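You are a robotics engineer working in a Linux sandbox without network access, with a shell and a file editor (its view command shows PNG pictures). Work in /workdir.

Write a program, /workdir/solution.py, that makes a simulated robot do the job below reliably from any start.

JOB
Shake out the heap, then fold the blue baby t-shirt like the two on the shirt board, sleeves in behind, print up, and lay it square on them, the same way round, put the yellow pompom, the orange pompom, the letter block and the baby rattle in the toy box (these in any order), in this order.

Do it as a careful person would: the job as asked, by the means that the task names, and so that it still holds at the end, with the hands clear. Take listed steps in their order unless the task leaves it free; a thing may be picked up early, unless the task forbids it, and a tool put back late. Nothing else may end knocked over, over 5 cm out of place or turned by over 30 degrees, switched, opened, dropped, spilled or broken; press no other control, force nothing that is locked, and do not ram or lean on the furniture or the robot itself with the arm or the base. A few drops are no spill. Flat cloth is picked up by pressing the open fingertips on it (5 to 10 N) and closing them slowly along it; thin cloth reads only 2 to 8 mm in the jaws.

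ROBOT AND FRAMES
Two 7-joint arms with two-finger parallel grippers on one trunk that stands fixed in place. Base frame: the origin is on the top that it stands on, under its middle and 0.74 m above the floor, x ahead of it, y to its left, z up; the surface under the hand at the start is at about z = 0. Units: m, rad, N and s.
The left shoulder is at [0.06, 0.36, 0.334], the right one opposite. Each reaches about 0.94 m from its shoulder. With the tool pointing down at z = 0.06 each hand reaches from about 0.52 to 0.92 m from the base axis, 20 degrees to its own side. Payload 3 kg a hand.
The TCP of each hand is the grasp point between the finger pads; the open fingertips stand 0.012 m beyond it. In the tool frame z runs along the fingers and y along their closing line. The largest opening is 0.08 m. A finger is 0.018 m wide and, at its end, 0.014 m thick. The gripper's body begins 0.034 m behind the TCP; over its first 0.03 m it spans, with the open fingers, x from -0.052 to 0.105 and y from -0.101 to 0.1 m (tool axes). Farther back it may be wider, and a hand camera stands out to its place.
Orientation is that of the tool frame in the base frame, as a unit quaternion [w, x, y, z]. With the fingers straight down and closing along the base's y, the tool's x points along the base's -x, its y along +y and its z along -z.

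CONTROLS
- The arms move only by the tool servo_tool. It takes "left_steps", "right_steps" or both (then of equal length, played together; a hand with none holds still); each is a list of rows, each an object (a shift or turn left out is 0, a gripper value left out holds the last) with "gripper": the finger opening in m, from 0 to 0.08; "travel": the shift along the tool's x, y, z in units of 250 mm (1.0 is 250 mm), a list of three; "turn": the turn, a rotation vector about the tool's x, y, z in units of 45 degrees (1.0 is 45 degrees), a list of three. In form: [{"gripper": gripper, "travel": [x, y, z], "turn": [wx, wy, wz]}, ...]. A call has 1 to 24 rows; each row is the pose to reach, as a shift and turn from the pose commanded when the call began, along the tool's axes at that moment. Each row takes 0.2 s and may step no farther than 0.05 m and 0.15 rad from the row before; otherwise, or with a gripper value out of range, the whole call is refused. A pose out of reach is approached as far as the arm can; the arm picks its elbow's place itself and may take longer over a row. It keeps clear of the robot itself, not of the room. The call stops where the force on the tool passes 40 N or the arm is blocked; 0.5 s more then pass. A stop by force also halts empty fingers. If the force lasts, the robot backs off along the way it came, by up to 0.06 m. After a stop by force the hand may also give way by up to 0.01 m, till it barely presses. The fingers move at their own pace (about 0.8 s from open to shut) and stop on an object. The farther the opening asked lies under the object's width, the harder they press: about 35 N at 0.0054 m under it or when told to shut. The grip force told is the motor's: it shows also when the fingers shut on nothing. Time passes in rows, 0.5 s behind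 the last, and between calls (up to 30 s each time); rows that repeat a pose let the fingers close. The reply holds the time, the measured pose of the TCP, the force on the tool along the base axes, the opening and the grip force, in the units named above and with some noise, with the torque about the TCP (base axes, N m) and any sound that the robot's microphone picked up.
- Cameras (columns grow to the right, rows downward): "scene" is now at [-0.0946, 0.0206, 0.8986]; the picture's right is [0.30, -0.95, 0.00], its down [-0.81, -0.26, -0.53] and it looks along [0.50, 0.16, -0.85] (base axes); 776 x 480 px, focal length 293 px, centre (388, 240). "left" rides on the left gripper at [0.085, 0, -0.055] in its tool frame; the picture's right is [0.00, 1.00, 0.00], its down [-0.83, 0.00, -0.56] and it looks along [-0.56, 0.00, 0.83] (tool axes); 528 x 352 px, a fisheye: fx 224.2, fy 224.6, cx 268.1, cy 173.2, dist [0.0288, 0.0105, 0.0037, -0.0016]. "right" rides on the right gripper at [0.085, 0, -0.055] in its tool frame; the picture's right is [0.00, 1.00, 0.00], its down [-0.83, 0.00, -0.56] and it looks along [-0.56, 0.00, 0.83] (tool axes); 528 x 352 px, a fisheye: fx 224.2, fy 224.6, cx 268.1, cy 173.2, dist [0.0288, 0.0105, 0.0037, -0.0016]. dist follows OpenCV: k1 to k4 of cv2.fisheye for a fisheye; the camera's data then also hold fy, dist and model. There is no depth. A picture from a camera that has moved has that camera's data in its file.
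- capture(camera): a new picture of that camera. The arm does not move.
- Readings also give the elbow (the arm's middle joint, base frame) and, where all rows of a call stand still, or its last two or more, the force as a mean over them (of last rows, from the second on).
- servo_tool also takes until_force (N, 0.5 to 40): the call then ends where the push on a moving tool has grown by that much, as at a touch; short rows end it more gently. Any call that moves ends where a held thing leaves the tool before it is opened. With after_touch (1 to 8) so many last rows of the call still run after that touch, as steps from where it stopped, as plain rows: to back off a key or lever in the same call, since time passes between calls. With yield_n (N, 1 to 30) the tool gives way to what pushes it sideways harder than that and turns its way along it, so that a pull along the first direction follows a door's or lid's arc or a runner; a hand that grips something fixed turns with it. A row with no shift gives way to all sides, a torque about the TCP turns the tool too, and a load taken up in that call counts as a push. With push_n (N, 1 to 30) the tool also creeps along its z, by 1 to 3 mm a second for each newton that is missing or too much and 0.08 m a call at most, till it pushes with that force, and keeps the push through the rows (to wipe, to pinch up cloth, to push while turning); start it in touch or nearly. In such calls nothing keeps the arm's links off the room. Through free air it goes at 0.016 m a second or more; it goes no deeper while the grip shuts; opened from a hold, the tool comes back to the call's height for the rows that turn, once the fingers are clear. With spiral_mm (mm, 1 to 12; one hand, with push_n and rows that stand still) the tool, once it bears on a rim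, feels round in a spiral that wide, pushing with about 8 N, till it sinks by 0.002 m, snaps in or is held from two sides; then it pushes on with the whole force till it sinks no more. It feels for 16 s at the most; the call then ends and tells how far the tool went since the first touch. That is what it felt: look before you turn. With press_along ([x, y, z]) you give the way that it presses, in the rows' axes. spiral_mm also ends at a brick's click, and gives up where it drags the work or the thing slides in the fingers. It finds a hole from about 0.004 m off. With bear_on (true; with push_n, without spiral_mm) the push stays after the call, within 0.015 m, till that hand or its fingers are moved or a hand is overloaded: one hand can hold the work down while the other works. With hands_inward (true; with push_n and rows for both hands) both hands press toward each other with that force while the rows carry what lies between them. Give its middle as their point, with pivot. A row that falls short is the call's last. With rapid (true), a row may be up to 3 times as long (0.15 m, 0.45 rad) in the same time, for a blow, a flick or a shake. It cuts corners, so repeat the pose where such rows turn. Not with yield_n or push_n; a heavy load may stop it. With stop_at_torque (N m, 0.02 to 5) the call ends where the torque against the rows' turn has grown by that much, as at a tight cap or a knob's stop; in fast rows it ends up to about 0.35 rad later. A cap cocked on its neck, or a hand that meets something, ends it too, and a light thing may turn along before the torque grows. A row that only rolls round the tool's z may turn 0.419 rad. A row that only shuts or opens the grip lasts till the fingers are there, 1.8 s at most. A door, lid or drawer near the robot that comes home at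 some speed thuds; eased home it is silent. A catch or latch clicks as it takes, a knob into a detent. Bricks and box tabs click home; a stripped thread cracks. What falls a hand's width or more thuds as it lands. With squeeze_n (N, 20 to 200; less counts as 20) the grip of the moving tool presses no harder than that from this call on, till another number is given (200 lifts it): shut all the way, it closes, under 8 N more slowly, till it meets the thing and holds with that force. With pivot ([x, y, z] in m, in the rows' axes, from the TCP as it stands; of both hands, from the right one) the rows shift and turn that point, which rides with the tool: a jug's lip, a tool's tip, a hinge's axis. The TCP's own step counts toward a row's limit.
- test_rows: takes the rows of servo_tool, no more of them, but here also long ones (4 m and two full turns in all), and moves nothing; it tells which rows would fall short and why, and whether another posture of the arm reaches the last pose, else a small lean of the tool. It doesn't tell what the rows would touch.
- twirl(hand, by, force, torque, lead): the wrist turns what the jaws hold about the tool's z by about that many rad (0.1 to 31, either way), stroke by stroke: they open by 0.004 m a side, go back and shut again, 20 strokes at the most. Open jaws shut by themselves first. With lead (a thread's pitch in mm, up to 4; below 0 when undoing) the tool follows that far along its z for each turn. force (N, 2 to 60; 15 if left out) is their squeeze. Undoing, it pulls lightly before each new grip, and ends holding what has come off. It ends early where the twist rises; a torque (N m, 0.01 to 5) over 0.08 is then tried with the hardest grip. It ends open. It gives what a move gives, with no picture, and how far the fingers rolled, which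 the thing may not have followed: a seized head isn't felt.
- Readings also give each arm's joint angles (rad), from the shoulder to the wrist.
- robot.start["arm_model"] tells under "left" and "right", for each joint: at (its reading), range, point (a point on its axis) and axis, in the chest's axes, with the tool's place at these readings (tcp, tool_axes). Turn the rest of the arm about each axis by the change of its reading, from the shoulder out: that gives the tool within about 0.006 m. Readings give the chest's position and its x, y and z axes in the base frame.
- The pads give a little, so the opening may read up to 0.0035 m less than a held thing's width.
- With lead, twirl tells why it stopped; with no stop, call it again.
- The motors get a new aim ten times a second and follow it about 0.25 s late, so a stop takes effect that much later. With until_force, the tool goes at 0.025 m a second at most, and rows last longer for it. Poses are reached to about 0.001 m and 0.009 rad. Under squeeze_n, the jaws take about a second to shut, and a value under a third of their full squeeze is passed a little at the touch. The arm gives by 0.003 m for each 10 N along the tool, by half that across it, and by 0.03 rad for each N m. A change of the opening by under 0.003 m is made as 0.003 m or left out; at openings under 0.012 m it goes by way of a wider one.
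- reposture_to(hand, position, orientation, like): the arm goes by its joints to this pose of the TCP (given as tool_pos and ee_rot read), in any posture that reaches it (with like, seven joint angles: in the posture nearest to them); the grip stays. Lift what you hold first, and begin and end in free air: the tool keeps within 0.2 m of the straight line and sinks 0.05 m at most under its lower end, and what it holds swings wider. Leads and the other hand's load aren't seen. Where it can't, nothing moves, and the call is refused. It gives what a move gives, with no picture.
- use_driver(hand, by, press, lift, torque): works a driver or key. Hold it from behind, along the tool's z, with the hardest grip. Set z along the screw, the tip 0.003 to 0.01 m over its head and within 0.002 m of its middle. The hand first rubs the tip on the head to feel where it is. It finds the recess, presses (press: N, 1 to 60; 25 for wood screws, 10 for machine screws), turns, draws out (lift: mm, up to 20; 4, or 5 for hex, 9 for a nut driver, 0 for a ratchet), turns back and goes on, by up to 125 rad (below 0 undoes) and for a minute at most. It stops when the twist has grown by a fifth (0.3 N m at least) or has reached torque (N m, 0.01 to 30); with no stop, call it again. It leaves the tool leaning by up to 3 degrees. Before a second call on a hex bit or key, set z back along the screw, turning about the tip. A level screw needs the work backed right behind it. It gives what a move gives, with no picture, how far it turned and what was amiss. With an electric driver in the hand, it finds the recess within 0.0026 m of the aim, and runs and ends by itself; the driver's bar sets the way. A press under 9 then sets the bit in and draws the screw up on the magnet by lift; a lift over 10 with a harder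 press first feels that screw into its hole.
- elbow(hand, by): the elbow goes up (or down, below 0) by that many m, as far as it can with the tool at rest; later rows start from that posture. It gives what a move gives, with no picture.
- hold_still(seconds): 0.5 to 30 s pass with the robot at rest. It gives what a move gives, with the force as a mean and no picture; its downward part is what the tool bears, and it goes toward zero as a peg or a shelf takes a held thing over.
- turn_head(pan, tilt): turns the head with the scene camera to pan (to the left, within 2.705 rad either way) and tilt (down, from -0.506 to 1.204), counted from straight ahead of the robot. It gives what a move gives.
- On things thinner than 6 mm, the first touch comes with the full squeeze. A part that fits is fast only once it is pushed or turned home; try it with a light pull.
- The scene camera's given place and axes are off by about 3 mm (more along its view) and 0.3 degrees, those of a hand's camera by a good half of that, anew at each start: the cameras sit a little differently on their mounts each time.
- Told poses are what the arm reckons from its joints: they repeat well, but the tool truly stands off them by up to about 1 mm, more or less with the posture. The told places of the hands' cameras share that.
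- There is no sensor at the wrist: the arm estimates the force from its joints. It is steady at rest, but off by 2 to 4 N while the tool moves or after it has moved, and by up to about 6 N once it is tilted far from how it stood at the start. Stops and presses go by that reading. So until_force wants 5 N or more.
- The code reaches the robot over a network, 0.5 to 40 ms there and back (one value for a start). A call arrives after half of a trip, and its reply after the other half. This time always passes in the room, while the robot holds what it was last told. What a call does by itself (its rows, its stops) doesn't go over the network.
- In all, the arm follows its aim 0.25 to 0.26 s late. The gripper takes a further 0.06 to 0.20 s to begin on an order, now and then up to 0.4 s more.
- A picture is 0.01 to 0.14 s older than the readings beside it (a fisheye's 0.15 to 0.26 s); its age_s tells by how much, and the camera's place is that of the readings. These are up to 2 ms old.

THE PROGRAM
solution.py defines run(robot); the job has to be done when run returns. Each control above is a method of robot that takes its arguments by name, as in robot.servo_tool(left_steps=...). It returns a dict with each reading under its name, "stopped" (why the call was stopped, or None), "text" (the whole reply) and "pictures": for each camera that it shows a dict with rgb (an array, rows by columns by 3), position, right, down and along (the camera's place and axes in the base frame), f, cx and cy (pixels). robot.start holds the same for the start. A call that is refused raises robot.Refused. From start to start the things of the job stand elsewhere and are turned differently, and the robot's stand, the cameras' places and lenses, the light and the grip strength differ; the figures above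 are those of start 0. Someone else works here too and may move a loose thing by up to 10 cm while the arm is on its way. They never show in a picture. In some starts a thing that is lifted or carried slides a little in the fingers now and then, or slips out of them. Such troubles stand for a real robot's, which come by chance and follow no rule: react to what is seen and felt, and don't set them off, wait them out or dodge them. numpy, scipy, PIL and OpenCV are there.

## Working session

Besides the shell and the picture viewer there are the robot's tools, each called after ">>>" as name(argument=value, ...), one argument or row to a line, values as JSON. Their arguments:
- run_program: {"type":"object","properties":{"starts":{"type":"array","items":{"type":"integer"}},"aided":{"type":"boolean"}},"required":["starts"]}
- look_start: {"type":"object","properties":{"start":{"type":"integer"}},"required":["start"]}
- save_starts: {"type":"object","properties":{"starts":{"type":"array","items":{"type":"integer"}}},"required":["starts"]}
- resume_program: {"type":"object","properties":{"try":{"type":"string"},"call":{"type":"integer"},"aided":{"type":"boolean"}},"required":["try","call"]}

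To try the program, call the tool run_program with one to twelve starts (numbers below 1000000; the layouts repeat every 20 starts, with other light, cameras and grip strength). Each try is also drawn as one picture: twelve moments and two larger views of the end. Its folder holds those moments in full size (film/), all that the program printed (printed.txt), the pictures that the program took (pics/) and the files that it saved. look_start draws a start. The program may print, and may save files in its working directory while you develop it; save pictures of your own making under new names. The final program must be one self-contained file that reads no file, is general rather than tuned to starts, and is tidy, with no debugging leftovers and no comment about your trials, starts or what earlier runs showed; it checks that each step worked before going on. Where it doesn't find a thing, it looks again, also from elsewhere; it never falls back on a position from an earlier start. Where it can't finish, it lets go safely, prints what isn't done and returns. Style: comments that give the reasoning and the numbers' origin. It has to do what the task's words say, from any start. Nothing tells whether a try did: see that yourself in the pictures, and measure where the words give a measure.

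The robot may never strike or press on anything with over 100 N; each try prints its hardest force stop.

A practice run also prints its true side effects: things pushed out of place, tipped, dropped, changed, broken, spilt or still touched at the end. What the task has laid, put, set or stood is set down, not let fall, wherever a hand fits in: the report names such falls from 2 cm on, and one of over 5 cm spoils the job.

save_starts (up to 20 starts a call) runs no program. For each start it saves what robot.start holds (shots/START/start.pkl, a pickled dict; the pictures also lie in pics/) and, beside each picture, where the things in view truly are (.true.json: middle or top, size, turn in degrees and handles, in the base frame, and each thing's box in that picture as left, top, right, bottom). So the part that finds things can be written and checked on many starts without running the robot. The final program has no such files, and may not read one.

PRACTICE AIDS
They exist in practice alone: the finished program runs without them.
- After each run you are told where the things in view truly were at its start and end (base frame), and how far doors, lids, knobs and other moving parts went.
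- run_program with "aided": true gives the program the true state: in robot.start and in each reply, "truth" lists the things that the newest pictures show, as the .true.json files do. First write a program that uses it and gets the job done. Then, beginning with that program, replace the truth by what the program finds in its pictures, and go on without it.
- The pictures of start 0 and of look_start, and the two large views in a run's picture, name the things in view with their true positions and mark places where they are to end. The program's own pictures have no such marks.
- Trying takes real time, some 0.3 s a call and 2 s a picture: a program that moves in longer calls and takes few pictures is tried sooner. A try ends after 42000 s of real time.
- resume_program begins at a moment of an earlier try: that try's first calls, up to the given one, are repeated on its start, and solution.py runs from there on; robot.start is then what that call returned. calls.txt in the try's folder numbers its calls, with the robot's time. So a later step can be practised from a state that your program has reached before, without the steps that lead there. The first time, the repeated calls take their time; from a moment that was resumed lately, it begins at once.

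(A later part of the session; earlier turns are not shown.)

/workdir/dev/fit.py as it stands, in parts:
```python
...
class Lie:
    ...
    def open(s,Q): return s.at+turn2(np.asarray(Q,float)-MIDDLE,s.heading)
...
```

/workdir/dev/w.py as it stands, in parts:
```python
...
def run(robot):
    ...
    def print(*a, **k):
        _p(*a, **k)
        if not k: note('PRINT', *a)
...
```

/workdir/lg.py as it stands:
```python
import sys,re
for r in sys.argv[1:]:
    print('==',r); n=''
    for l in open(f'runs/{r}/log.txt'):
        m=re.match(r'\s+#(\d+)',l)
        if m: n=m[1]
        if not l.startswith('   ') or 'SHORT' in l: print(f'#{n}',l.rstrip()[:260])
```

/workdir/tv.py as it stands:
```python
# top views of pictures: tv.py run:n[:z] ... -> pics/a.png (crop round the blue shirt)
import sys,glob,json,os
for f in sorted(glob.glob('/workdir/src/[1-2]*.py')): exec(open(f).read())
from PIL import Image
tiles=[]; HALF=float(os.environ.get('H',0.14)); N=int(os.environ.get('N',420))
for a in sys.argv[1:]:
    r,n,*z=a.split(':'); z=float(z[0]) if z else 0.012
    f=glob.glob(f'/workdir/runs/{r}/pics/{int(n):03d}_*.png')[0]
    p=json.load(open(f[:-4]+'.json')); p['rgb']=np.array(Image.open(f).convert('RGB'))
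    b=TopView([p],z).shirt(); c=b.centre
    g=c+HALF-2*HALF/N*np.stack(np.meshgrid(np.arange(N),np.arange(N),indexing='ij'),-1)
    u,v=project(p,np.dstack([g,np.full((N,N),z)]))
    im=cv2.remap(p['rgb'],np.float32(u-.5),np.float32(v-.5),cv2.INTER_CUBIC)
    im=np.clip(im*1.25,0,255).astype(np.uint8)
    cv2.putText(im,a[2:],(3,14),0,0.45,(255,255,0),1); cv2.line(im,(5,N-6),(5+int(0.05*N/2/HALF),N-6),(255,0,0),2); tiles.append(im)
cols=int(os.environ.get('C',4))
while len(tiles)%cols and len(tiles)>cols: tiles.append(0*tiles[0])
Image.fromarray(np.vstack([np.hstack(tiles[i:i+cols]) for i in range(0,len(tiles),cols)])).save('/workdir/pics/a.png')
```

>>> run_program(
  starts=[0,2,5,7,11,17],
  aided=true,
)

```text
start 0: the program ran to its end; ended at 338 s after 246 calls; force stops 0; side effects: none; picture: runs/037_start0/film.png
truly, at the start (base frame, m): blue baby t-shirt middle [0.462, -0.074, 0.03], its own corners (two of the hem, then the upper outer ends) [[0.477, -0.103, 0.001], [0.414, -0.128, 0.002], [0.385, -0.109, 0.001], [0.524, -0.022, 0.001]], the middle of its top edge [0.426, -0.087, 0.034], 22% lying open; pompom middle [0.229, 0.216, 0.028], turned 178.0 degrees; toy box top [0.472, 0.168, 0.01], turned -92.0 degrees; pompom middle [0.245, 0.13, 0.028], turned -92.0 degrees; letter block middle [0.339, 0.235, 0.024], turned -84.0 degrees; baby rattle middle [0.335, 0.131, 0.021], turned -98.0 degrees; light switch rocker middle [0.786, 0.4, 0.453], turned to 7.0 degrees (shut -7.0, open 7.0); toy box middle [0.472, 0.168, 0.031], turned -92.0 degrees; toy board middle [0.382, 0.171, 0.003], turned -92.0 degrees; sewing tub middle [0.678, 0.201, 0.035], turned -90.0 degrees
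truly, at the end (base frame, m): blue baby t-shirt middle [0.434, -0.17, 0.007], its own corners (two of the hem, then the upper outer ends) [[0.317, -0.313, 0.007], [0.299, -0.242, 0.018], [0.497, -0.081, 0.014], [0.492, -0.118, 0.014]], the middle of its top edge [0.571, -0.091, 0.002], 63% lying open; pompom middle [0.517, 0.191, 0.032], turned 86.0 degrees; toy box top [0.472, 0.169, 0.01], turned -92.0 degrees; pompom middle [0.425, 0.196, 0.032], turned 175.0 degrees; letter block middle [0.467, 0.222, 0.028], turned -2.0 degrees; baby rattle middle [0.471, 0.128, 0.025], turned 178.0 degrees; folded baby t-shirt middle [0.444, -0.546, 0.036], turned -89.0 degrees; folded baby t-shirt middle [0.45, -0.545, 0.016], turned -90.0 degrees; shirt board middle [0.448, -0.543, 0.003], turned -90.0 degrees; toy box middle [0.472, 0.169, 0.031], turned -92.0 degrees; toy board middle [0.382, 0.171, 0.003], turned -92.0 degrees; light switch rocker middle [0.786, 0.4, 0.453], turned to 7.0 degrees (shut -7.0, open 7.0); sewing tub middle [0.678, 0.201, 0.035], turned -90.0 degrees
truly, parts that move: light switch rocker turns from -7 (shut) to 7 (open) degrees: 7 at the start, 7 to 7 on the way, 7 at the end
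Not done with the shirt: the shirt does not lie neatly folded on the pile.

start 2: the program ran to its end; ended at 483 s after 313 calls; force stops 1, the hardest at 51 N; side effects: none; picture: runs/037_start2/film.png
truly, at the start (base frame, m): blue baby t-shirt middle [0.416, 0.024, 0.034], its own corners (two of the hem, then the upper outer ends) [[0.455, -0.024, 0.002], [0.44, 0.005, 0.002], [0.467, 0.103, 0.006], [0.326, -0.014, 0.001]], the middle of its top edge [0.373, 0.103, 0.007], 23% lying open; pompom middle [0.204, 0.305, 0.028], turned -90.0 degrees; toy box top [0.429, 0.255, 0.01], turned -90.0 degrees; pompom middle [0.204, 0.21, 0.028], turned -90.0 degrees; letter block middle [0.294, 0.317, 0.024], turned -82.0 degrees; baby rattle middle [0.278, 0.227, 0.021], turned 83.0 degrees; sewing tub middle [0.629, 0.28, 0.035], turned -90.0 degrees; toy board middle [0.339, 0.255, 0.003], turned -90.0 degrees; toy box middle [0.429, 0.255, 0.031], turned -90.0 degrees; light switch rocker middle [0.735, 0.5, 0.453], turned to 7.0 degrees (shut -7.0, open 7.0)
truly, at the end (base frame, m): blue baby t-shirt middle [0.372, -0.35, 0.06], its own corners (two of the hem, then the upper outer ends) [[0.428, -0.299, 0.051], [0.398, -0.37, 0.053], [0.423, -0.335, 0.056], [0.391, -0.362, 0.057]], the middle of its top edge [0.475, -0.347, 0.048], 32% lying open; pompom middle [0.462, 0.281, 0.032], turned 135.0 degrees; toy box top [0.429, 0.256, 0.01], turned -90.0 degrees; pompom middle [0.384, 0.287, 0.032], turned 179.0 degrees; letter block middle [0.426, 0.311, 0.028], turned -91.0 degrees; baby rattle middle [0.434, 0.216, 0.025], turned 0.0 degrees; toy box middle [0.429, 0.256, 0.031], turned -90.0 degrees; folded baby t-shirt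 middle [0.387, -0.352, 0.036], turned -86.0 degrees; toy board middle [0.339, 0.255, 0.003], turned -90.0 degrees; folded baby t-shirt middle [0.395, -0.35, 0.016], turned -88.0 degrees; shirt board middle [0.393, -0.35, 0.003], turned -88.0 degrees; sewing tub middle [0.629, 0.28, 0.035], turned -90.0 degrees; light switch rocker middle [0.735, 0.5, 0.453], turned to 7.0 degrees (shut -7.0, open 7.0)
truly, parts that move: light switch rocker turns from -7 (shut) to 7 (open) degrees: 7 at the start, 7 to 7 on the way, 7 at the end

start 5: the program ran to its end; ended at 565 s after 417 calls; force stops 0; side effects: none; picture: runs/037_start5/film.png
truly, at the start (base frame, m): blue baby t-shirt middle [0.416, -0.076, 0.034], its own corners (two of the hem, then the upper outer ends) [[0.455, -0.124, 0.002], [0.44, -0.095, 0.002], [0.467, 0.002, 0.006], [0.326, -0.114, 0.001]], the middle of its top edge [0.373, 0.003, 0.007], 23% lying open; pompom middle [0.197, 0.217, 0.028], turned -95.0 degrees; toy box top [0.416, 0.146, 0.01], turned -95.0 degrees; pompom middle [0.194, 0.131, 0.028], turned -85.0 degrees; letter block middle [0.288, 0.22, 0.024], turned -87.0 degrees; baby rattle middle [0.278, 0.117, 0.021], turned -101.0 degrees; light switch rocker middle [0.736, 0.4, 0.453], turned to 7.0 degrees (shut -7.0, open 7.0); toy box middle [0.416, 0.146, 0.031], turned -95.0 degrees; sewing tub middle [0.629, 0.18, 0.035], turned -90.0 degrees; toy board middle [0.327, 0.154, 0.003], turned -95.0 degrees
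truly, at the end (base frame, m): blue baby t-shirt middle [0.405, -0.252, 0.008], its own corners (two of the hem, then the upper outer ends) [[0.472, -0.084, 0.005], [0.527, -0.165, 0.015], [0.368, -0.307, 0.015], [0.379, -0.335, 0.021]], the middle of its top edge [0.291, -0.35, 0.002], 54% lying open; pompom middle [0.452, 0.166, 0.032], turned 168.0 degrees; toy box top [0.417, 0.146, 0.01], turned -95.0 degrees; pompom middle [0.37, 0.176, 0.032], turned -179.0 degrees; letter block middle [0.413, 0.202, 0.028], turned -96.0 degrees; baby rattle middle [0.413, 0.105, 0.025], turned 174.0 degrees; folded baby t-shirt middle [0.428, -0.521, 0.036], turned -93.0 degrees; folded baby t-shirt middle [0.433, -0.523, 0.016], turned -94.0 degrees; shirt board middle [0.432, -0.518, 0.003], turned -93.0 degrees; toy box middle [0.417, 0.146, 0.031], turned -95.0 degrees; toy board middle [0.327, 0.154, 0.003], turned -95.0 degrees; light switch rocker middle [0.736, 0.4, 0.453], turned to 7.0 degrees (shut -7.0, open 7.0); sewing tub middle [0.629, 0.18, 0.035], turned -90.0 degrees
truly, parts that move: light switch rocker turns from -7 (shut) to 7 (open) degrees: 7 at the start, 7 to 7 on the way, 7 at the end
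Not done with the shirt: the shirt does not lie neatly folded on the pile.
Not done with the toys: not in the toy box: letter block.

start 7: the program ran to its end; ended at 580 s after 363 calls; force stops 1, the hardest at 56 N; side effects: none; picture: runs/037_start7/film.png
truly, at the start (base frame, m): blue baby t-shirt middle [0.442, -0.083, 0.034], its own corners (two of the hem, then the upper outer ends) [[0.403, -0.036, 0.002], [0.418, -0.065, 0.002], [0.391, -0.162, 0.006], [0.533, -0.045, 0.001]], the middle of its top edge [0.485, -0.163, 0.007], 23% lying open; pompom middle [0.222, 0.211, 0.028], turned 117.0 degrees; toy box top [0.465, 0.165, 0.01], turned -89.0 degrees; pompom middle [0.25, 0.101, 0.028], turned -31.0 degrees; letter block middle [0.328, 0.225, 0.024], turned -81.0 degrees; baby rattle middle [0.327, 0.104, 0.021], turned -112.0 degrees; light switch rocker middle [0.785, 0.4, 0.453], turned to 7.0 degrees (shut -7.0, open 7.0); sewing tub middle [0.676, 0.156, 0.035], turned -90.0 degrees; toy box middle [0.465, 0.165, 0.031], turned -89.0 degrees; toy board middle [0.375, 0.164, 0.003], turned -89.0 degrees; door lever middle [0.822, 0.762, 0.281], turned to -0.0 degrees (shut 0.0, open 40.0)
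truly, at the end (base frame, m): blue baby t-shirt middle [0.382, -0.116, 0.028], its own corners (two of the hem, then the upper outer ends) [[0.442, -0.158, 0.002], [0.346, -0.07, 0.005], [0.365, -0.117, 0.01], [0.516, -0.123, 0.007]], the middle of its top edge [0.38, -0.124, 0.001], 26% lying open; pompom middle [0.504, 0.19, 0.032], turned 17.0 degrees; toy box top [0.465, 0.166, 0.01], turned -89.0 degrees; pompom middle [0.423, 0.186, 0.032], turned -121.0 degrees; letter block middle [0.457, 0.221, 0.028], turned 2.0 degrees; baby rattle middle [0.469, 0.122, 0.025], turned -178.0 degrees; folded baby t-shirt middle [0.484, -0.466, 0.036], turned -53.0 degrees; folded baby t-shirt middle [0.486, -0.463, 0.016], turned -54.0 degrees; shirt board middle [0.486, -0.459, 0.003], turned -52.0 degrees; toy box middle [0.465, 0.166, 0.031], turned -89.0 degrees; toy board middle [0.375, 0.164, 0.003], turned -89.0 degrees; light switch rocker middle [0.785, 0.4, 0.453], turned to 7.0 degrees (shut -7.0, open 7.0)
truly, parts that move: light switch rocker turns from -7 (shut) to 7 (open) degrees: 7 at the start, 7 to 7 on the way, 7 at the end; door lever turns from 0 (shut) to 40 (open) degrees: -0 at the start, -0 to -0 on the way, -0 at the end
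Not done with the shirt: the shirt does not lie neatly folded on the pile.

start 11: the program ran to its end; ended at 574 s after 386 calls; force stops 0; side effects: pile board was pushed out of place; picture: runs/037_start11/film.png
truly, at the start (base frame, m): blue baby t-shirt middle [0.446, -0.085, 0.03], its own corners (two of the hem, then the upper outer ends) [[0.431, -0.057, 0.001], [0.494, -0.032, 0.002], [0.523, -0.051, 0.001], [0.384, -0.138, 0.001]], the middle of its top edge [0.482, -0.073, 0.034], 22% lying open; pompom middle [0.248, 0.172, 0.028], turned -90.0 degrees; toy box top [0.473, 0.12, 0.01], turned -90.0 degrees; pompom middle [0.248, 0.077, 0.028], turned -90.0 degrees; letter block middle [0.338, 0.183, 0.024], turned -82.0 degrees; baby rattle middle [0.338, 0.079, 0.021], turned -96.0 degrees; light switch rocker middle [0.785, 0.4, 0.453], turned to 7.0 degrees (shut -7.0, open 7.0); sewing tub middle [0.676, 0.172, 0.035], turned -91.0 degrees; toy box middle [0.473, 0.12, 0.031], turned -90.0 degrees; toy board middle [0.383, 0.121, 0.003], turned -90.0 degrees
truly, at the end (base frame, m): blue baby t-shirt middle [0.456, -0.407, 0.057], its own corners (two of the hem, then the upper outer ends) [[0.531, -0.367, 0.053], [0.537, -0.442, 0.056], [0.504, -0.424, 0.054], [0.511, -0.379, 0.053]], the middle of its top edge [0.541, -0.384, 0.056], 32% lying open; pompom middle [0.466, 0.133, 0.032], turned -91.0 degrees; toy box top [0.473, 0.122, 0.01], turned -91.0 degrees; pompom middle [0.425, 0.158, 0.032], turned 176.0 degrees; letter block middle [0.467, 0.178, 0.028], turned -91.0 degrees; baby rattle middle [0.474, 0.084, 0.025], turned 180.0 degrees; folded baby t-shirt middle [0.454, -0.405, 0.036], turned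 -75.0 degrees; folded baby t-shirt middle [0.46, -0.399, 0.016], turned -76.0 degrees; shirt board middle [0.456, -0.406, 0.003], turned -76.0 degrees; toy box middle [0.473, 0.122, 0.031], turned -91.0 degrees; toy board middle [0.383, 0.121, 0.003], turned -90.0 degrees; light switch rocker middle [0.785, 0.4, 0.453], turned to 7.0 degrees (shut -7.0, open 7.0)
truly, parts that move: light switch rocker turns from -7 (shut) to 7 (open) degrees: 7 at the start, 7 to 7 on the way, 7 at the end
Not done with the shirt: the shirt does not lie neatly folded on the pile.
Not done with putting the shirt board back: the pile of folded shirts was not found.

start 17: the program ran to its end; ended at 726 s after 455 calls; force stops 0; side effects: none; picture: runs/037_start17/film.png
truly, at the start (base frame, m): blue baby t-shirt middle [0.466, -0.026, 0.034], its own corners (two of the hem, then the upper outer ends) [[0.505, -0.074, 0.002], [0.49, -0.045, 0.002], [0.517, 0.053, 0.006], [0.376, -0.064, 0.001]], the middle of its top edge [0.423, 0.053, 0.007], 23% lying open; pompom middle [0.242, 0.197, 0.028], turned -139.0 degrees; toy box top [0.468, 0.163, 0.01], turned -90.0 degrees; pompom middle [0.243, 0.118, 0.028], turned -90.0 degrees; letter block middle [0.332, 0.225, 0.024], turned -82.0 degrees; baby rattle middle [0.333, 0.121, 0.021], turned -96.0 degrees; toy box middle [0.468, 0.163, 0.031], turned -90.0 degrees; sewing tub middle [0.672, 0.233, 0.035], turned -91.0 degrees; toy board middle [0.378, 0.163, 0.003], turned -90.0 degrees; light switch rocker middle [0.785, 0.45, 0.453], turned to 7.0 degrees (shut -7.0, open 7.0)
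truly, at the end (base frame, m): blue baby t-shirt middle [0.452, -0.101, 0.014], its own corners (two of the hem, then the upper outer ends) [[0.491, -0.007, 0.008], [0.521, -0.168, 0.009], [0.499, -0.094, 0.006], [0.409, -0.086, 0.013]], the middle of its top edge [0.53, -0.035, 0.002], 31% lying open; pompom middle [0.507, 0.189, 0.032], turned 132.0 degrees; toy box top [0.468, 0.164, 0.01], turned -90.0 degrees; pompom middle [0.42, 0.191, 0.032], turned -179.0 degrees; letter block middle [0.461, 0.217, 0.028], turned 0.0 degrees; baby rattle middle [0.468, 0.122, 0.025], turned 180.0 degrees; folded baby t-shirt middle [0.446, -0.427, 0.036], turned -100.0 degrees; folded baby t-shirt middle [0.451, -0.435, 0.016], turned -101.0 degrees; shirt board middle [0.451, -0.425, 0.003], turned -101.0 degrees; toy box middle [0.468, 0.164, 0.031], turned -90.0 degrees; toy board middle [0.378, 0.163, 0.003], turned -90.0 degrees; sewing tub middle [0.672, 0.233, 0.035], turned -91.0 degrees; light switch rocker middle [0.785, 0.45, 0.453], turned to 7.0 degrees (shut -7.0, open 7.0)
truly, parts that move: light switch rocker turns from -7 (shut) to 7 (open) degrees: 7 at the start, 7 to 7 on the way, 7 at the end
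Not done with the shirt: the shirt does not lie neatly folded on the pile.
```

```bash
cd /workdir; python3 lg.py 037_start2 037_start11 | grep -v "SHORT\|^#[0-9]* board\|^#[0-9]* push" | cut -c1-200
```

```text
== 037_start2
#11 slide to [ 0.4   -0.518] 0.0
#22 open_out: area 0.0245 shown 0.17 flat False up False holds [] at [ 0.483 -0.06 ] 178.0
#59 stretch to [ 0.36  -0.123] 330.0 way -174.0 cost 0.051
#69 open_out: area 0.0633 shown 0.56 flat False up True holds [1, 3] at [ 0.341 -0.15 ] 42.0
#69 lay_out 1 to [ 0.4   -0.143] 220.0 cost 0.019 best 0.019 crossing [42. 40.]
#87 open_out: area 0.0903 shown 0.67 flat True up False holds [0, 1, 2, 3] at [ 0.409 -0.141] 219.0
#89 close: flat True area 0.0899 [ 0.414 -0.144] 220.0 costs [0.014, 0.0, 0.0, 0.0, 0.0]
#91 side 1 edges [0.132 0.132 0.13  0.128 0.172 0.199 0.205 0.161] [ 0.414 -0.144] 220.0
#91 fold leans [0.0]
#108 side 1 edges [0.089 0.096 0.11  0.118 0.18  0.211 0.21  0.161] [ 0.408 -0.139] 221.3
#108 fold leans [0.0]
#120 side 1 edges [0.067 0.074 0.075 0.073 0.069 0.068 0.066 0.065] [ 0.425 -0.155] 222.8
#120 side -1 edges [0.124 0.128 0.13  0.132 0.187 0.204 0.205 0.169] [ 0.425 -0.155] 222.8
#120 fold leans [0.0]
#132 side -1 edges [0.102 0.099 0.097 0.094 0.093 0.091 0.091 0.089] [ 0.426 -0.158] 219.0
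#132 fold leans [0.0]
#144 side -1 edges [0.075 0.084 0.087 0.087 0.086 0.083 0.083 0.082] [ 0.421 -0.153] 218.5
#144 strip [ 0.002  0.331 -0.082  0.07 ]
#146 fold leans [-0.24, -0.32]
#161 bundle [ 0.505 -0.068] 43.3 sides [0.172 0.168] fill 0.91 duck [-0.019  0.013] 703 grips [ 0.07  -0.072]
#161 dock cost 0.019
#161 slide to [ 0.43 -0.36] 0.0
#177 bundle [ 0.505 -0.068] 44.0 sides [0.173 0.168] fill 0.91 duck [-0.019  0.012] 696 grips [ 0.071 -0.071]
#179 hop to [ 0.429 -0.343] -8.0 crossing [44. -8.] leans [0.32, 0.12, 0.24, 0.24] costs [0.028 0.012]
#196 bundle [ 0.421 -0.342] 351.6 sides [0.178 0.171] fill 0.95 duck [-0.023  0.006] 676 grips [ 0.064 -0.066]
#202 over [ 0.007  0.004 -0.007  0.004] turn -0.9
#205 slide to [ 0.392 -0.343] 4.0
#313 END
== 037_start11
#11 slide to [ 0.409 -0.653] 0.0
#28 open_out: area 0.0207 shown 0.13 flat False up False holds [] at [ 0.338 -0.103] 169.0
#65 stretch to [ 0.56  -0.287] 220.0 way 4.0 cost 0.05
#74 open_out: area 0.0559 shown 0.4 flat False up False holds [1] at [ 0.579 -0.274] 149.0
#74 lay_out 1 to [ 0.44  -0.257] 200.0 cost 0.02 best 0.02 crossing [-34.  20.]
#93 open_out: area 0.0854 shown 0.53 flat False up False holds [0, 1, 2] at [ 0.44  -0.253] 200.0
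#95 close: flat True area 0.0882 [ 0.455 -0.256] 201.3 costs [0.013, 0.003, 0.0, 0.0, 0.0]
#97 side 1 edges [0.133 0.132 0.13  0.128 0.166 0.198 0.197 0.148] [ 0.455 -0.256] 201.3
#97 fold leans [0.12]
#114 side 1 edges [0.113 0.107 0.091 0.088 0.083 0.082 0.091 0.094] [ 0.455 -0.264] 199.2
#114 fold leans [0.0]
#126 side 1 edges [0.088 0.089 0.088 0.086 0.081 0.08  0.088 0.09 ] [ 0.459 -0.266] 199.4
#126 side -1 edges [0.129 0.128 0.129 0.132 0.169 0.18  0.176 0.166] [ 0.459 -0.266] 199.4
#126 fold leans [0.0]
#138 side -1 edges [0.087 0.096 0.112 0.127 0.178 0.184 0.179 0.159] [ 0.462 -0.27 ] 199.5
#138 fold leans [0.0]
#150 side -1 edges [0.099 0.104 0.103 0.105 0.104 0.1   0.105 0.107] [ 0.466 -0.279] 198.0
#150 fold leans [0.0]
#162 side -1 edges [0.086 0.09  0.099 0.102 0.102 0.1   0.103 0.106] [ 0.466 -0.277] 198.0
#162 fold leans [0.0]
#174 side -1 edges [0.091 0.093 0.095 0.107 0.111 0.114 0.12  0.122] [ 0.467 -0.285] 201.0
#174 fold leans [0.12]
#186 side -1 edges [0.081 0.083 0.087 0.093 0.095 0.095 0.093 0.091] [ 0.462 -0.267] 199.0
#186 strip [ 0.002  0.33  -0.092  0.081]
#188 fold leans [-0.24, -0.24]
#203 bundle [ 0.569 -0.222] 12.8 sides [0.172 0.177] fill 0.97 duck [-0.033  0.017] 697 grips [ 0.074 -0.071]
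#203 dock cost 0.032
#203 stopover costs [(0.022, [0.44, -0.12], 30), (0.023, [0.44, -0.12], 40), (0.024, [0.44, -0.14], 20), (0.025, [0.42, -0.09], 0)]
#205 hop to [ 0.44  -0.118] 30.0 crossing [13. 30.] leans [0.24, 0.24, 0.12, 0.32] costs [0.011 0.012]
#221 bundle [ 0.435 -0.109] 31.3 sides [0.178 0.203] fill 0.88 duck [-0.03   0.003] 622 grips [ 0.061 -0.074]
#221 dock cost 0.022
#221 slide to [ 0.47 -0.42] 20.0
#237 bundle [ 0.436 -0.109] 31.7 sides [0.178 0.203] fill 0.88 duck [-0.03   0.004] 621 grips [ 0.062 -0.073]
#239 hop to [ 0.459 -0.405] 14.0 crossing [32. 14.] leans [0.32, 0.0, 0.24, 0.24] costs [0.02  0.013]
#255 bundle [ 0.455 -0.411] 14.4 sides [0.176 0.191] fill 0.9 duck [-0.03   0.008] 629 grips [ 0.064 -0.064]
#261 over [ 0.003  0.019 -0.005  0.009] turn 0.5
#263 hop to [ 0.458 -0.405] 14.0 crossing [14. 14.] leans [0.24, 0.32, 0.32, 0.24] costs [0.077 0.013]
#278 bundle [ 0.458 -0.405] 14.1 sides [0.177 0.191] fill 0.89 duck [-0.035  0.011] 599 grips [ 0.063 -0.061]
#280 over [-0.001  0.01  -0.001  0.018] turn 0.5
#282 hop to [ 0.459 -0.408] 14.0 crossing [14. 14.] leans [0.24, 0.32, 0.32, 0.24] costs [0.078 0.013]
#297 bundle [ 0.463 -0.412] 18.9 sides [0.176 0.195] fill 0.87 duck [-0.04  0.02] 594 grips [ 0.07  -0.054]
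#303 SETBACK the pile of folded shirts was not found
#306 PRINT Not done with the shirt: the shirt does not lie neatly folded on the pile.
#309 slide to [ 0.423 -0.531] 28.0
#315 PRINT Not done with putting the shirt board back: the pile of folded shirts was not found.
#386 END
```

```bash
cd /workdir && python3 lg.py 037_start0 037_start5 037_start7 037_start17 | grep -v "SHORT\|^#[0-9]* board\|^#[0-9]* push\|fold leans" | cut -c1-200
```

```text
== 037_start0
#11 slide to [ 0.445 -0.608] 0.0
#28 open_out: area 0.0209 shown 0.16 flat False up False holds [] at [ 0.566 -0.14 ] 112.0
#65 stretch to [ 0.4   -0.233] 330.0 way -174.0 cost 0.05
#75 open_out: area 0.0598 shown 0.47 flat False up True holds [0] at [ 0.387 -0.254] 186.0
#75 lay_out 0 to [ 0.44  -0.194] 30.0 cost 0.033 best 0.033 crossing [ 6. 30.]
#93 open_out: area 0.0886 shown 0.7 flat True up False holds [0, 1, 3] at [ 0.432 -0.185] 34.0
#95 close: flat True area 0.0869 [ 0.438 -0.183] 33.8 costs [0.015, 0.007, 0.005, 0.0, 0.0]
#97 side 1 edges [0.125 0.127 0.127 0.129 0.13  0.146 0.155 0.155] [ 0.438 -0.183] 33.8
#114 side 1 edges [0.069 0.074 0.086 0.097 0.112 0.129 0.139 0.13 ] [ 0.429 -0.174] 35.0
#126 side 1 edges [0.071 0.08  0.084 0.093 0.093 0.096 0.098 0.096] [ 0.429 -0.174] 34.7
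#126 side -1 edges [0.13  0.127 0.13  0.135 0.18  0.21  0.211 0.163] [ 0.429 -0.174] 34.7
#138 side -1 edges [0.07  0.068 0.066 0.066 0.066 0.067 0.069 0.071] [ 0.441 -0.192] 34.1
#138 strip [ 0.001  0.332 -0.068  0.12 ]
#158 SETBACK the arms cannot make the next fold where the shirt lies
#161 PRINT Not done with the shirt: the shirt does not lie neatly folded on the pile.
#164 slide to [ 0.455 -0.542] 2.0
#246 END
== 037_start5
#11 slide to [ 0.44  -0.633] -0.0
#28 open_out: area 0.0246 shown 0.18 flat False up False holds [] at [ 0.494 -0.168] 176.0
#65 stretch to [ 0.34  -0.277] 330.0 way -174.0 cost 0.051
#74 open_out: area 0.0605 shown 0.51 flat False up True holds [1] at [ 0.319 -0.295] 51.0
#74 lay_out 1 to [ 0.4   -0.247] 220.0 cost 0.046 best 0.046 crossing [51. 40.]
#93 open_out: area 0.0884 shown 0.61 flat True up False holds [0, 1, 2, 3] at [ 0.42  -0.249] 226.0
#95 close: flat True area 0.0886 [ 0.404 -0.248] 227.6 costs [0.039, 0.0, 0.0, 0.006, 0.0]
#103 side 1 edges [0.131 0.131 0.125 0.12  0.147 0.157 0.159 0.14 ] [ 0.404 -0.248] 227.6
#119 side 1 edges [0.125 0.125 0.11  0.087 0.076 0.072 0.068 0.065] [ 0.405 -0.251] 227.2
#131 side 1 edges [0.073 0.077 0.08  0.079 0.076 0.072 0.067 0.065] [ 0.407 -0.252] 226.0
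#131 side -1 edges [0.126 0.128 0.132 0.134 0.183 0.209 0.214 0.176] [ 0.407 -0.252] 226.0
#143 side -1 edges [0.106 0.12  0.128 0.132 0.188 0.214 0.21  0.165] [ 0.409 -0.253] 223.5
#155 side -1 edges [0.068 0.064 0.064 0.061 0.061 0.059 0.06  0.059] [ 0.393 -0.235] 224.8
#155 strip [ 0.004  0.33  -0.059  0.088]
#167 SETBACK a hand did not get down to the cloth
#181 strip [ 0.004  0.33  -0.054  0.092]
#192 SETBACK the hands did not get where they were sent: None
#197 strip [ 0.004  0.33  -0.054  0.093]
#208 SETBACK the hands did not get where they were sent: stopped in row 2 (left hand): the arm was blocked (arm near the other arm); the commanded pose is now the measured one
#213 SETBACK the shirt did not fold across
#216 PRINT Not done with the shirt: the shirt does not lie neatly folded on the pile.
#219 slide to [ 0.43  -0.519] -5.0
#310 SETBACK the letter block is no longer where it was seen
#318 SETBACK a toy was not found
#332 SETBACK the letter block is no longer where it was seen
#343 SETBACK the letter block is no longer where it was seen
#351 SETBACK a toy was not found
#362 SETBACK the letter block is no longer where it was seen
#370 SETBACK a toy was not found
#378 SETBACK a toy was not found
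#386 SETBACK a toy was not found
#394 SETBACK a toy was not found
#402 SETBACK a toy was not found
#410 SETBACK a toy was not found
#414 PRINT Not done with the toys: not in the toy box: letter block.
#416 END
== 037_start7
#11 slide to [ 0.46  -0.611] 0.0
#28 open_out: area 0.0203 shown 0.16 flat False up False holds [] at [ 0.545 -0.023] 3.0
#65 stretch to [ 0.4   -0.215] 320.0 way 176.0 cost 0.05
#75 open_out: area 0.0434 shown 0.26 flat False up True holds [] at [ 0.295 -0.204] 249.0
#95 stretch to [ 0.56  -0.276] 210.0 way -6.0 cost 0.051
#104 open_out: area 0.0587 shown 0.5 flat False up True holds [1, 2] at [ 0.569 -0.287] 128.0
#104 lay_out 1 to [ 0.48  -0.256] 20.0 cost 0.022 best 0.022 crossing [-52.  20.]
#122 open_out: area 0.0853 shown 0.56 flat False up False holds [0, 1, 2] at [ 0.462 -0.278] 13.0
#124 close: flat False area 0.0852 [ 0.472 -0.28 ] 13.4 costs [0.013, 0.0, 0.003, 0.0, 0.011]
#127 lay_out 0 to [ 0.42  -0.216] 30.0 cost 0.039 best 0.039 crossing [13. 30.]
#154 open_out: area 0.0881 shown 0.74 flat True up False holds [0, 1, 2, 3] at [ 0.421 -0.219] 26.0
#156 close: flat True area 0.0875 [ 0.43  -0.221] 26.5 costs [0.015, 0.0, 0.005, 0.0, 0.003]
#158 side 1 edges [0.123 0.123 0.125 0.126 0.135 0.182 0.184 0.168] [ 0.43  -0.221] 26.5
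#175 side 1 edges [0.086 0.086 0.085 0.083 0.084 0.085 0.087 0.088] [ 0.423 -0.22 ] 26.7
#175 side -1 edges [0.129 0.131 0.129 0.13  0.165 0.171 0.168 0.154] [ 0.423 -0.22 ] 26.7
#187 side -1 edges [0.099 0.103 0.114 0.124 0.171 0.178 0.176 0.157] [ 0.418 -0.21 ] 24.0
#199 side -1 edges [0.079 0.081 0.081 0.079 0.074 0.07  0.068 0.069] [ 0.423 -0.225] 25.8
#199 strip [ 0.003  0.332 -0.065  0.089]
#232 bundle [ 0.326 -0.268] 209.2 sides [0.167 0.174] fill 0.95 duck [-0.034 -0.001] 635 grips [ 0.071 -0.069]
#232 dock cost 1.0
#232 stopover costs [(0.095, [0.4, -0.06], 90), (0.096, [0.42, -0.09], 80), (0.101, [0.38, -0.1], 70), (1.001, [0.44, -0.09], 30)]
#241 hop to [ 0.4   -0.056] 90.0 crossing [ 29. -90.] leans [0.32, 0.24, 0.24, 0.24] costs [0.033 0.063]
#253 SETBACK the hands did not get where they were sent: None
#266 SETBACK the print of the folded shirt does not show
#269 PRINT Not done with the shirt: the shirt does not lie neatly folded on the pile.
#272 slide to [ 0.489 -0.459] 36.0
#363 END
== 037_start17
#11 slide to [ 0.44  -0.615] -0.0
#28 open_out: area 0.0248 shown 0.18 flat False up False holds [] at [ 0.529 -0.11 ] 178.0
#65 stretch to [ 0.4  -0.24] 330.0 way -174.0 cost 0.05
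#75 open_out: area 0.0588 shown 0.51 flat False up True holds [1, 3] at [ 0.339 -0.207] 52.0
#79 lay_out 1 to [ 0.42 -0.22] 210.0 cost 0.025 best 0.025 crossing [52. 30.]
#96 open_out: area 0.0841 shown 0.61 flat False up False holds [0, 1, 3] at [ 0.43  -0.231] 214.0
#98 close: flat False area 0.0842 [ 0.436 -0.236] 213.0 costs [0.018, 0.003, 0.0, 0.0, 0.0]
#100 lay_out 0 to [ 0.48 -0.24] 200.0 cost 0.032 best 0.032 crossing [34. 20.]
#119 open_out: area 0.0879 shown 0.72 flat True up False holds [0, 1, 2] at [ 0.454 -0.242] 200.0
#121 close: flat True area 0.0882 [ 0.46  -0.245] 199.1 costs [0.013, 0.006, 0.0, 0.0, 0.0]
#123 side 1 edges [0.129 0.126 0.125 0.125 0.17  0.19  0.198 0.143] [ 0.46  -0.245] 199.1
#140 side 1 edges [0.093 0.092 0.089 0.087 0.085 0.085 0.085 0.085] [ 0.461 -0.25 ] 199.0
#140 side -1 edges [0.128 0.128 0.129 0.13  0.163 0.175 0.16  0.149] [ 0.461 -0.25 ] 199.0
#152 side -1 edges [0.107 0.116 0.122 0.13  0.176 0.175 0.161 0.153] [ 0.465 -0.256] 198.0
#164 side -1 edges [0.066 0.066 0.063 0.062 0.062 0.064 0.072 0.078] [ 0.46  -0.237] 198.8
#164 strip [ 0.002  0.33  -0.073  0.096]
#181 bundle [ 0.571 -0.218] 26.8 sides [0.173 0.186] fill 0.92 duck [-0.03   0.009] 611 grips [ 0.077 -0.064]
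#181 dock cost 0.032
#181 stopover costs [(0.02, [0.44, -0.09], 30), (0.021, [0.44, -0.11], 20), (0.022, [0.44, -0.08], 40), (0.023, [0.44, -0.12], 10)]
#183 hop to [ 0.44 -0.09] 30.0 crossing [27. 30.] leans [0.24, 0.24, 0.24, 0.24] costs [0.012 0.012]
#199 bundle [ 0.434 -0.09 ] 37.8 sides [0.175 0.199] fill 0.88 duck [-0.029  0.016] 548 grips [ 0.079 -0.059]
#199 dock cost 0.018
#199 slide to [ 0.43 -0.39] 0.0
#215 bundle [ 0.434 -0.09 ] 37.6 sides [0.175 0.199] fill 0.88 duck [-0.029  0.016] 550 grips [ 0.079 -0.059]
#217 hop to [ 0.435 -0.4  ] 0.0 crossing [38.  0.] leans [0.24, 0.24, 0.24, 0.24] costs [0.012 0.012]
#225 SETBACK the folded shirt has been moved
#233 bundle [ 0.448 -0.078] 40.5 sides [0.175 0.199] fill 0.86 duck [-0.028  0.018] 541 grips [ 0.079 -0.058]
#233 dock cost 0.019
#233 stopover costs [(0.022, [0.44, -0.09], 30), (0.024, [0.44, -0.08], 40), (0.024, [0.44, -0.1], 20), (0.025, [0.42, -0.12], 10)]
#235 hop to [ 0.44 -0.09] 30.0 crossing [40. 30.] leans [0.24, 0.24, 0.24, 0.24] costs [0.014 0.012]
#243 SETBACK the folded shirt has been moved
#251 bundle [ 0.464 -0.065] 41.4 sides [0.175 0.198] fill 0.85 duck [-0.027  0.019] 556 grips [ 0.078 -0.056]
#251 dock cost 0.019
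#251 slide to [ 0.43 -0.36] 0.0
#261 bundle [ 0.464 -0.064] 41.7 sides [0.175 0.198] fill 0.85 duck [-0.027  0.02 ] 565 grips [ 0.079 -0.056]
#263 hop to [ 0.436 -0.363] 1.0 crossing [42.  1.] leans [0.24, 0.24, 0.24, 0.24] costs [0.015 0.012]
#271 SETBACK the folded shirt has been moved
#280 bundle [ 0.473 -0.042] 20.2 sides [0.172 0.199] fill 0.86 duck [-0.033 -0.004] 545 grips [ 0.051 -0.082]
#280 dock cost 0.024
#280 stopover costs [(0.033, [0.44, -0.08], 30), (0.033, [0.44, -0.09], 20), (0.033, [0.5, -0.07], 40), (0.033, [0.44, -0.1], 10)]
#283 hop to [ 0.44 -0.08] 30.0 crossing [20. 30.] leans [0.0, 0.32, 0.32, 0.12] costs [0.021 0.014]
#298 bundle [ 0.439 -0.114] 37.0 sides [0.175 0.189] fill 0.88 duck [-0.028  0.022] 568 grips [ 0.077 -0.063]
#298 dock cost 0.029
#298 slide to [ 0.45 -0.37] 10.0
#320 bundle [ 0.438 -0.112] 36.7 sides [0.175 0.19 ] fill 0.88 duck [-0.026  0.023] 586 grips [ 0.078 -0.063]
#322 hop to [ 0.452 -0.378] 10.0 crossing [37. 10.] leans [0.32, 0.0, 0.24, 0.24] costs [0.019 0.012]
#330 SETBACK the folded shirt has been moved
#338 bundle [ 0.454 -0.106] 35.9 sides [0.173 0.188] fill 0.88 duck [-0.024  0.022] 563 grips [ 0.076 -0.063]
#338 dock cost 0.023
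#338 stopover costs [(0.027, [0.42, -0.08], 30), (0.027, [0.44, -0.07], 40), (0.028, [0.38, -0.11], 20), (0.03, [0.44, -0.07], 10)]
#340 hop to [ 0.42 -0.08] 30.0 crossing [36. 30.] leans [0.32, 0.0, 0.12, 0.32] costs [0.019 0.014]
#348 SETBACK the folded shirt has been moved
#355 SETBACK the folded shirt does not come to lie square on the pile
#358 PRINT Not done with the shirt: the shirt does not lie neatly folded on the pile.
#361 slide to [ 0.449 -0.43 ] -14.0
#455 END
```

```bash
cd /workdir && cat > dev/stages.py <<'E'
# stages.py run... : top views at every 'side'/'strip'/'bundle' note
import sys,re,subprocess,os,glob
args=[]
for r in sys.argv[2:]:
    n=0; pics=0; last=None
    for l in open(f'runs/{r}/log.txt'):
        if re.match(r'\s+#\d+ pic',l): pics+=1
        if re.match(sys.argv[1],l) and last!=pics: args.append(f'{r}:{pics}:0.008'); last=pics
print(args); subprocess.run(['python3','tv.py',*args])
E
ls runs/037_start2/pics | head -8; grep -c " pic " runs/037_start2/log.txt; ls runs/037_start2/pics/*.png | wc -l;  H=0.24 N=300 C=6 python3 dev/stages.py 'side|strip|bundle' 037_start2 037_start0 037_start5
```

```text
000_left.json
000_left.png
000_right.json
000_right.png
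000_scene.json
000_scene.png
005_scene.json
005_scene.png
70
73
['037_start2:17:0.008', '037_start2:19:0.008', '037_start2:21:0.008', '037_start2:23:0.008', '037_start2:25:0.008', '037_start2:28:0.008', '037_start2:32:0.008', '037_start2:35:0.008', '037_start0:18:0.008', '037_start0:20:0.008', '037_start0:22:0.008', '037_start0:24:0.008', '037_start5:18:0.008', '037_start5:20:0.008', '037_start5:22:0.008', '037_start5:24:0.008', '037_start5:26:0.008', '037_start5:29:0.008', '037_start5:30:0.008']Traceback (most recent call last):
  File "/workdir/tv.py", line 8, in <module>
    f=glob.glob(f'/workdir/runs/{r}/pics/{int(n):03d}_*.png')[0]
      ~~~~~~~~~~~~~~~~~~~~~~~~~~~~~~~~~~~~~~~~~~~~~~~~~~~~~~~^^^
IndexError: list index out of range
```

View /workdir/pics/a.png

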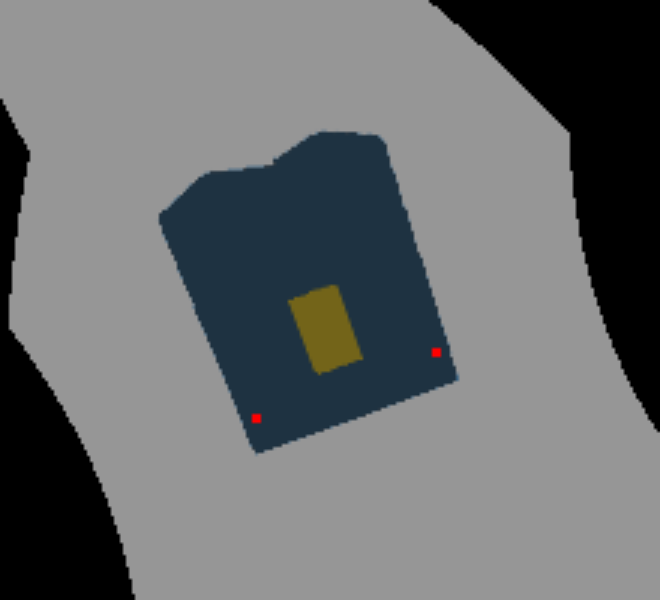

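```bash
cd /workdir && cat > dev/stages.py <<'E'
# stages.py pattern run... : top views of the last picture before each matching note
import sys,re,subprocess,os,glob
args=[]
for r in sys.argv[2:]:
    files=sorted(f for f in glob.glob(f'runs/{r}/pics/*.png') if '/000_' not in f); pics=0; last=None
    for l in open(f'runs/{r}/log.txt'):
        if re.match(r'\s+#\d+ pic',l): pics+=1
        if re.match(sys.argv[1],l) and last!=pics: args.append(f'{r}:{os.path.basename(files[pics-1])[:3]}:0.008'); last=pics
subprocess.run(['python3','tv.py',*args])
E
H=0.23 N=280 C=7 python3 dev/stages.py 'side|strip|bundle' 037_start2 037_start0 037_start5
```

```text
(no output)
```

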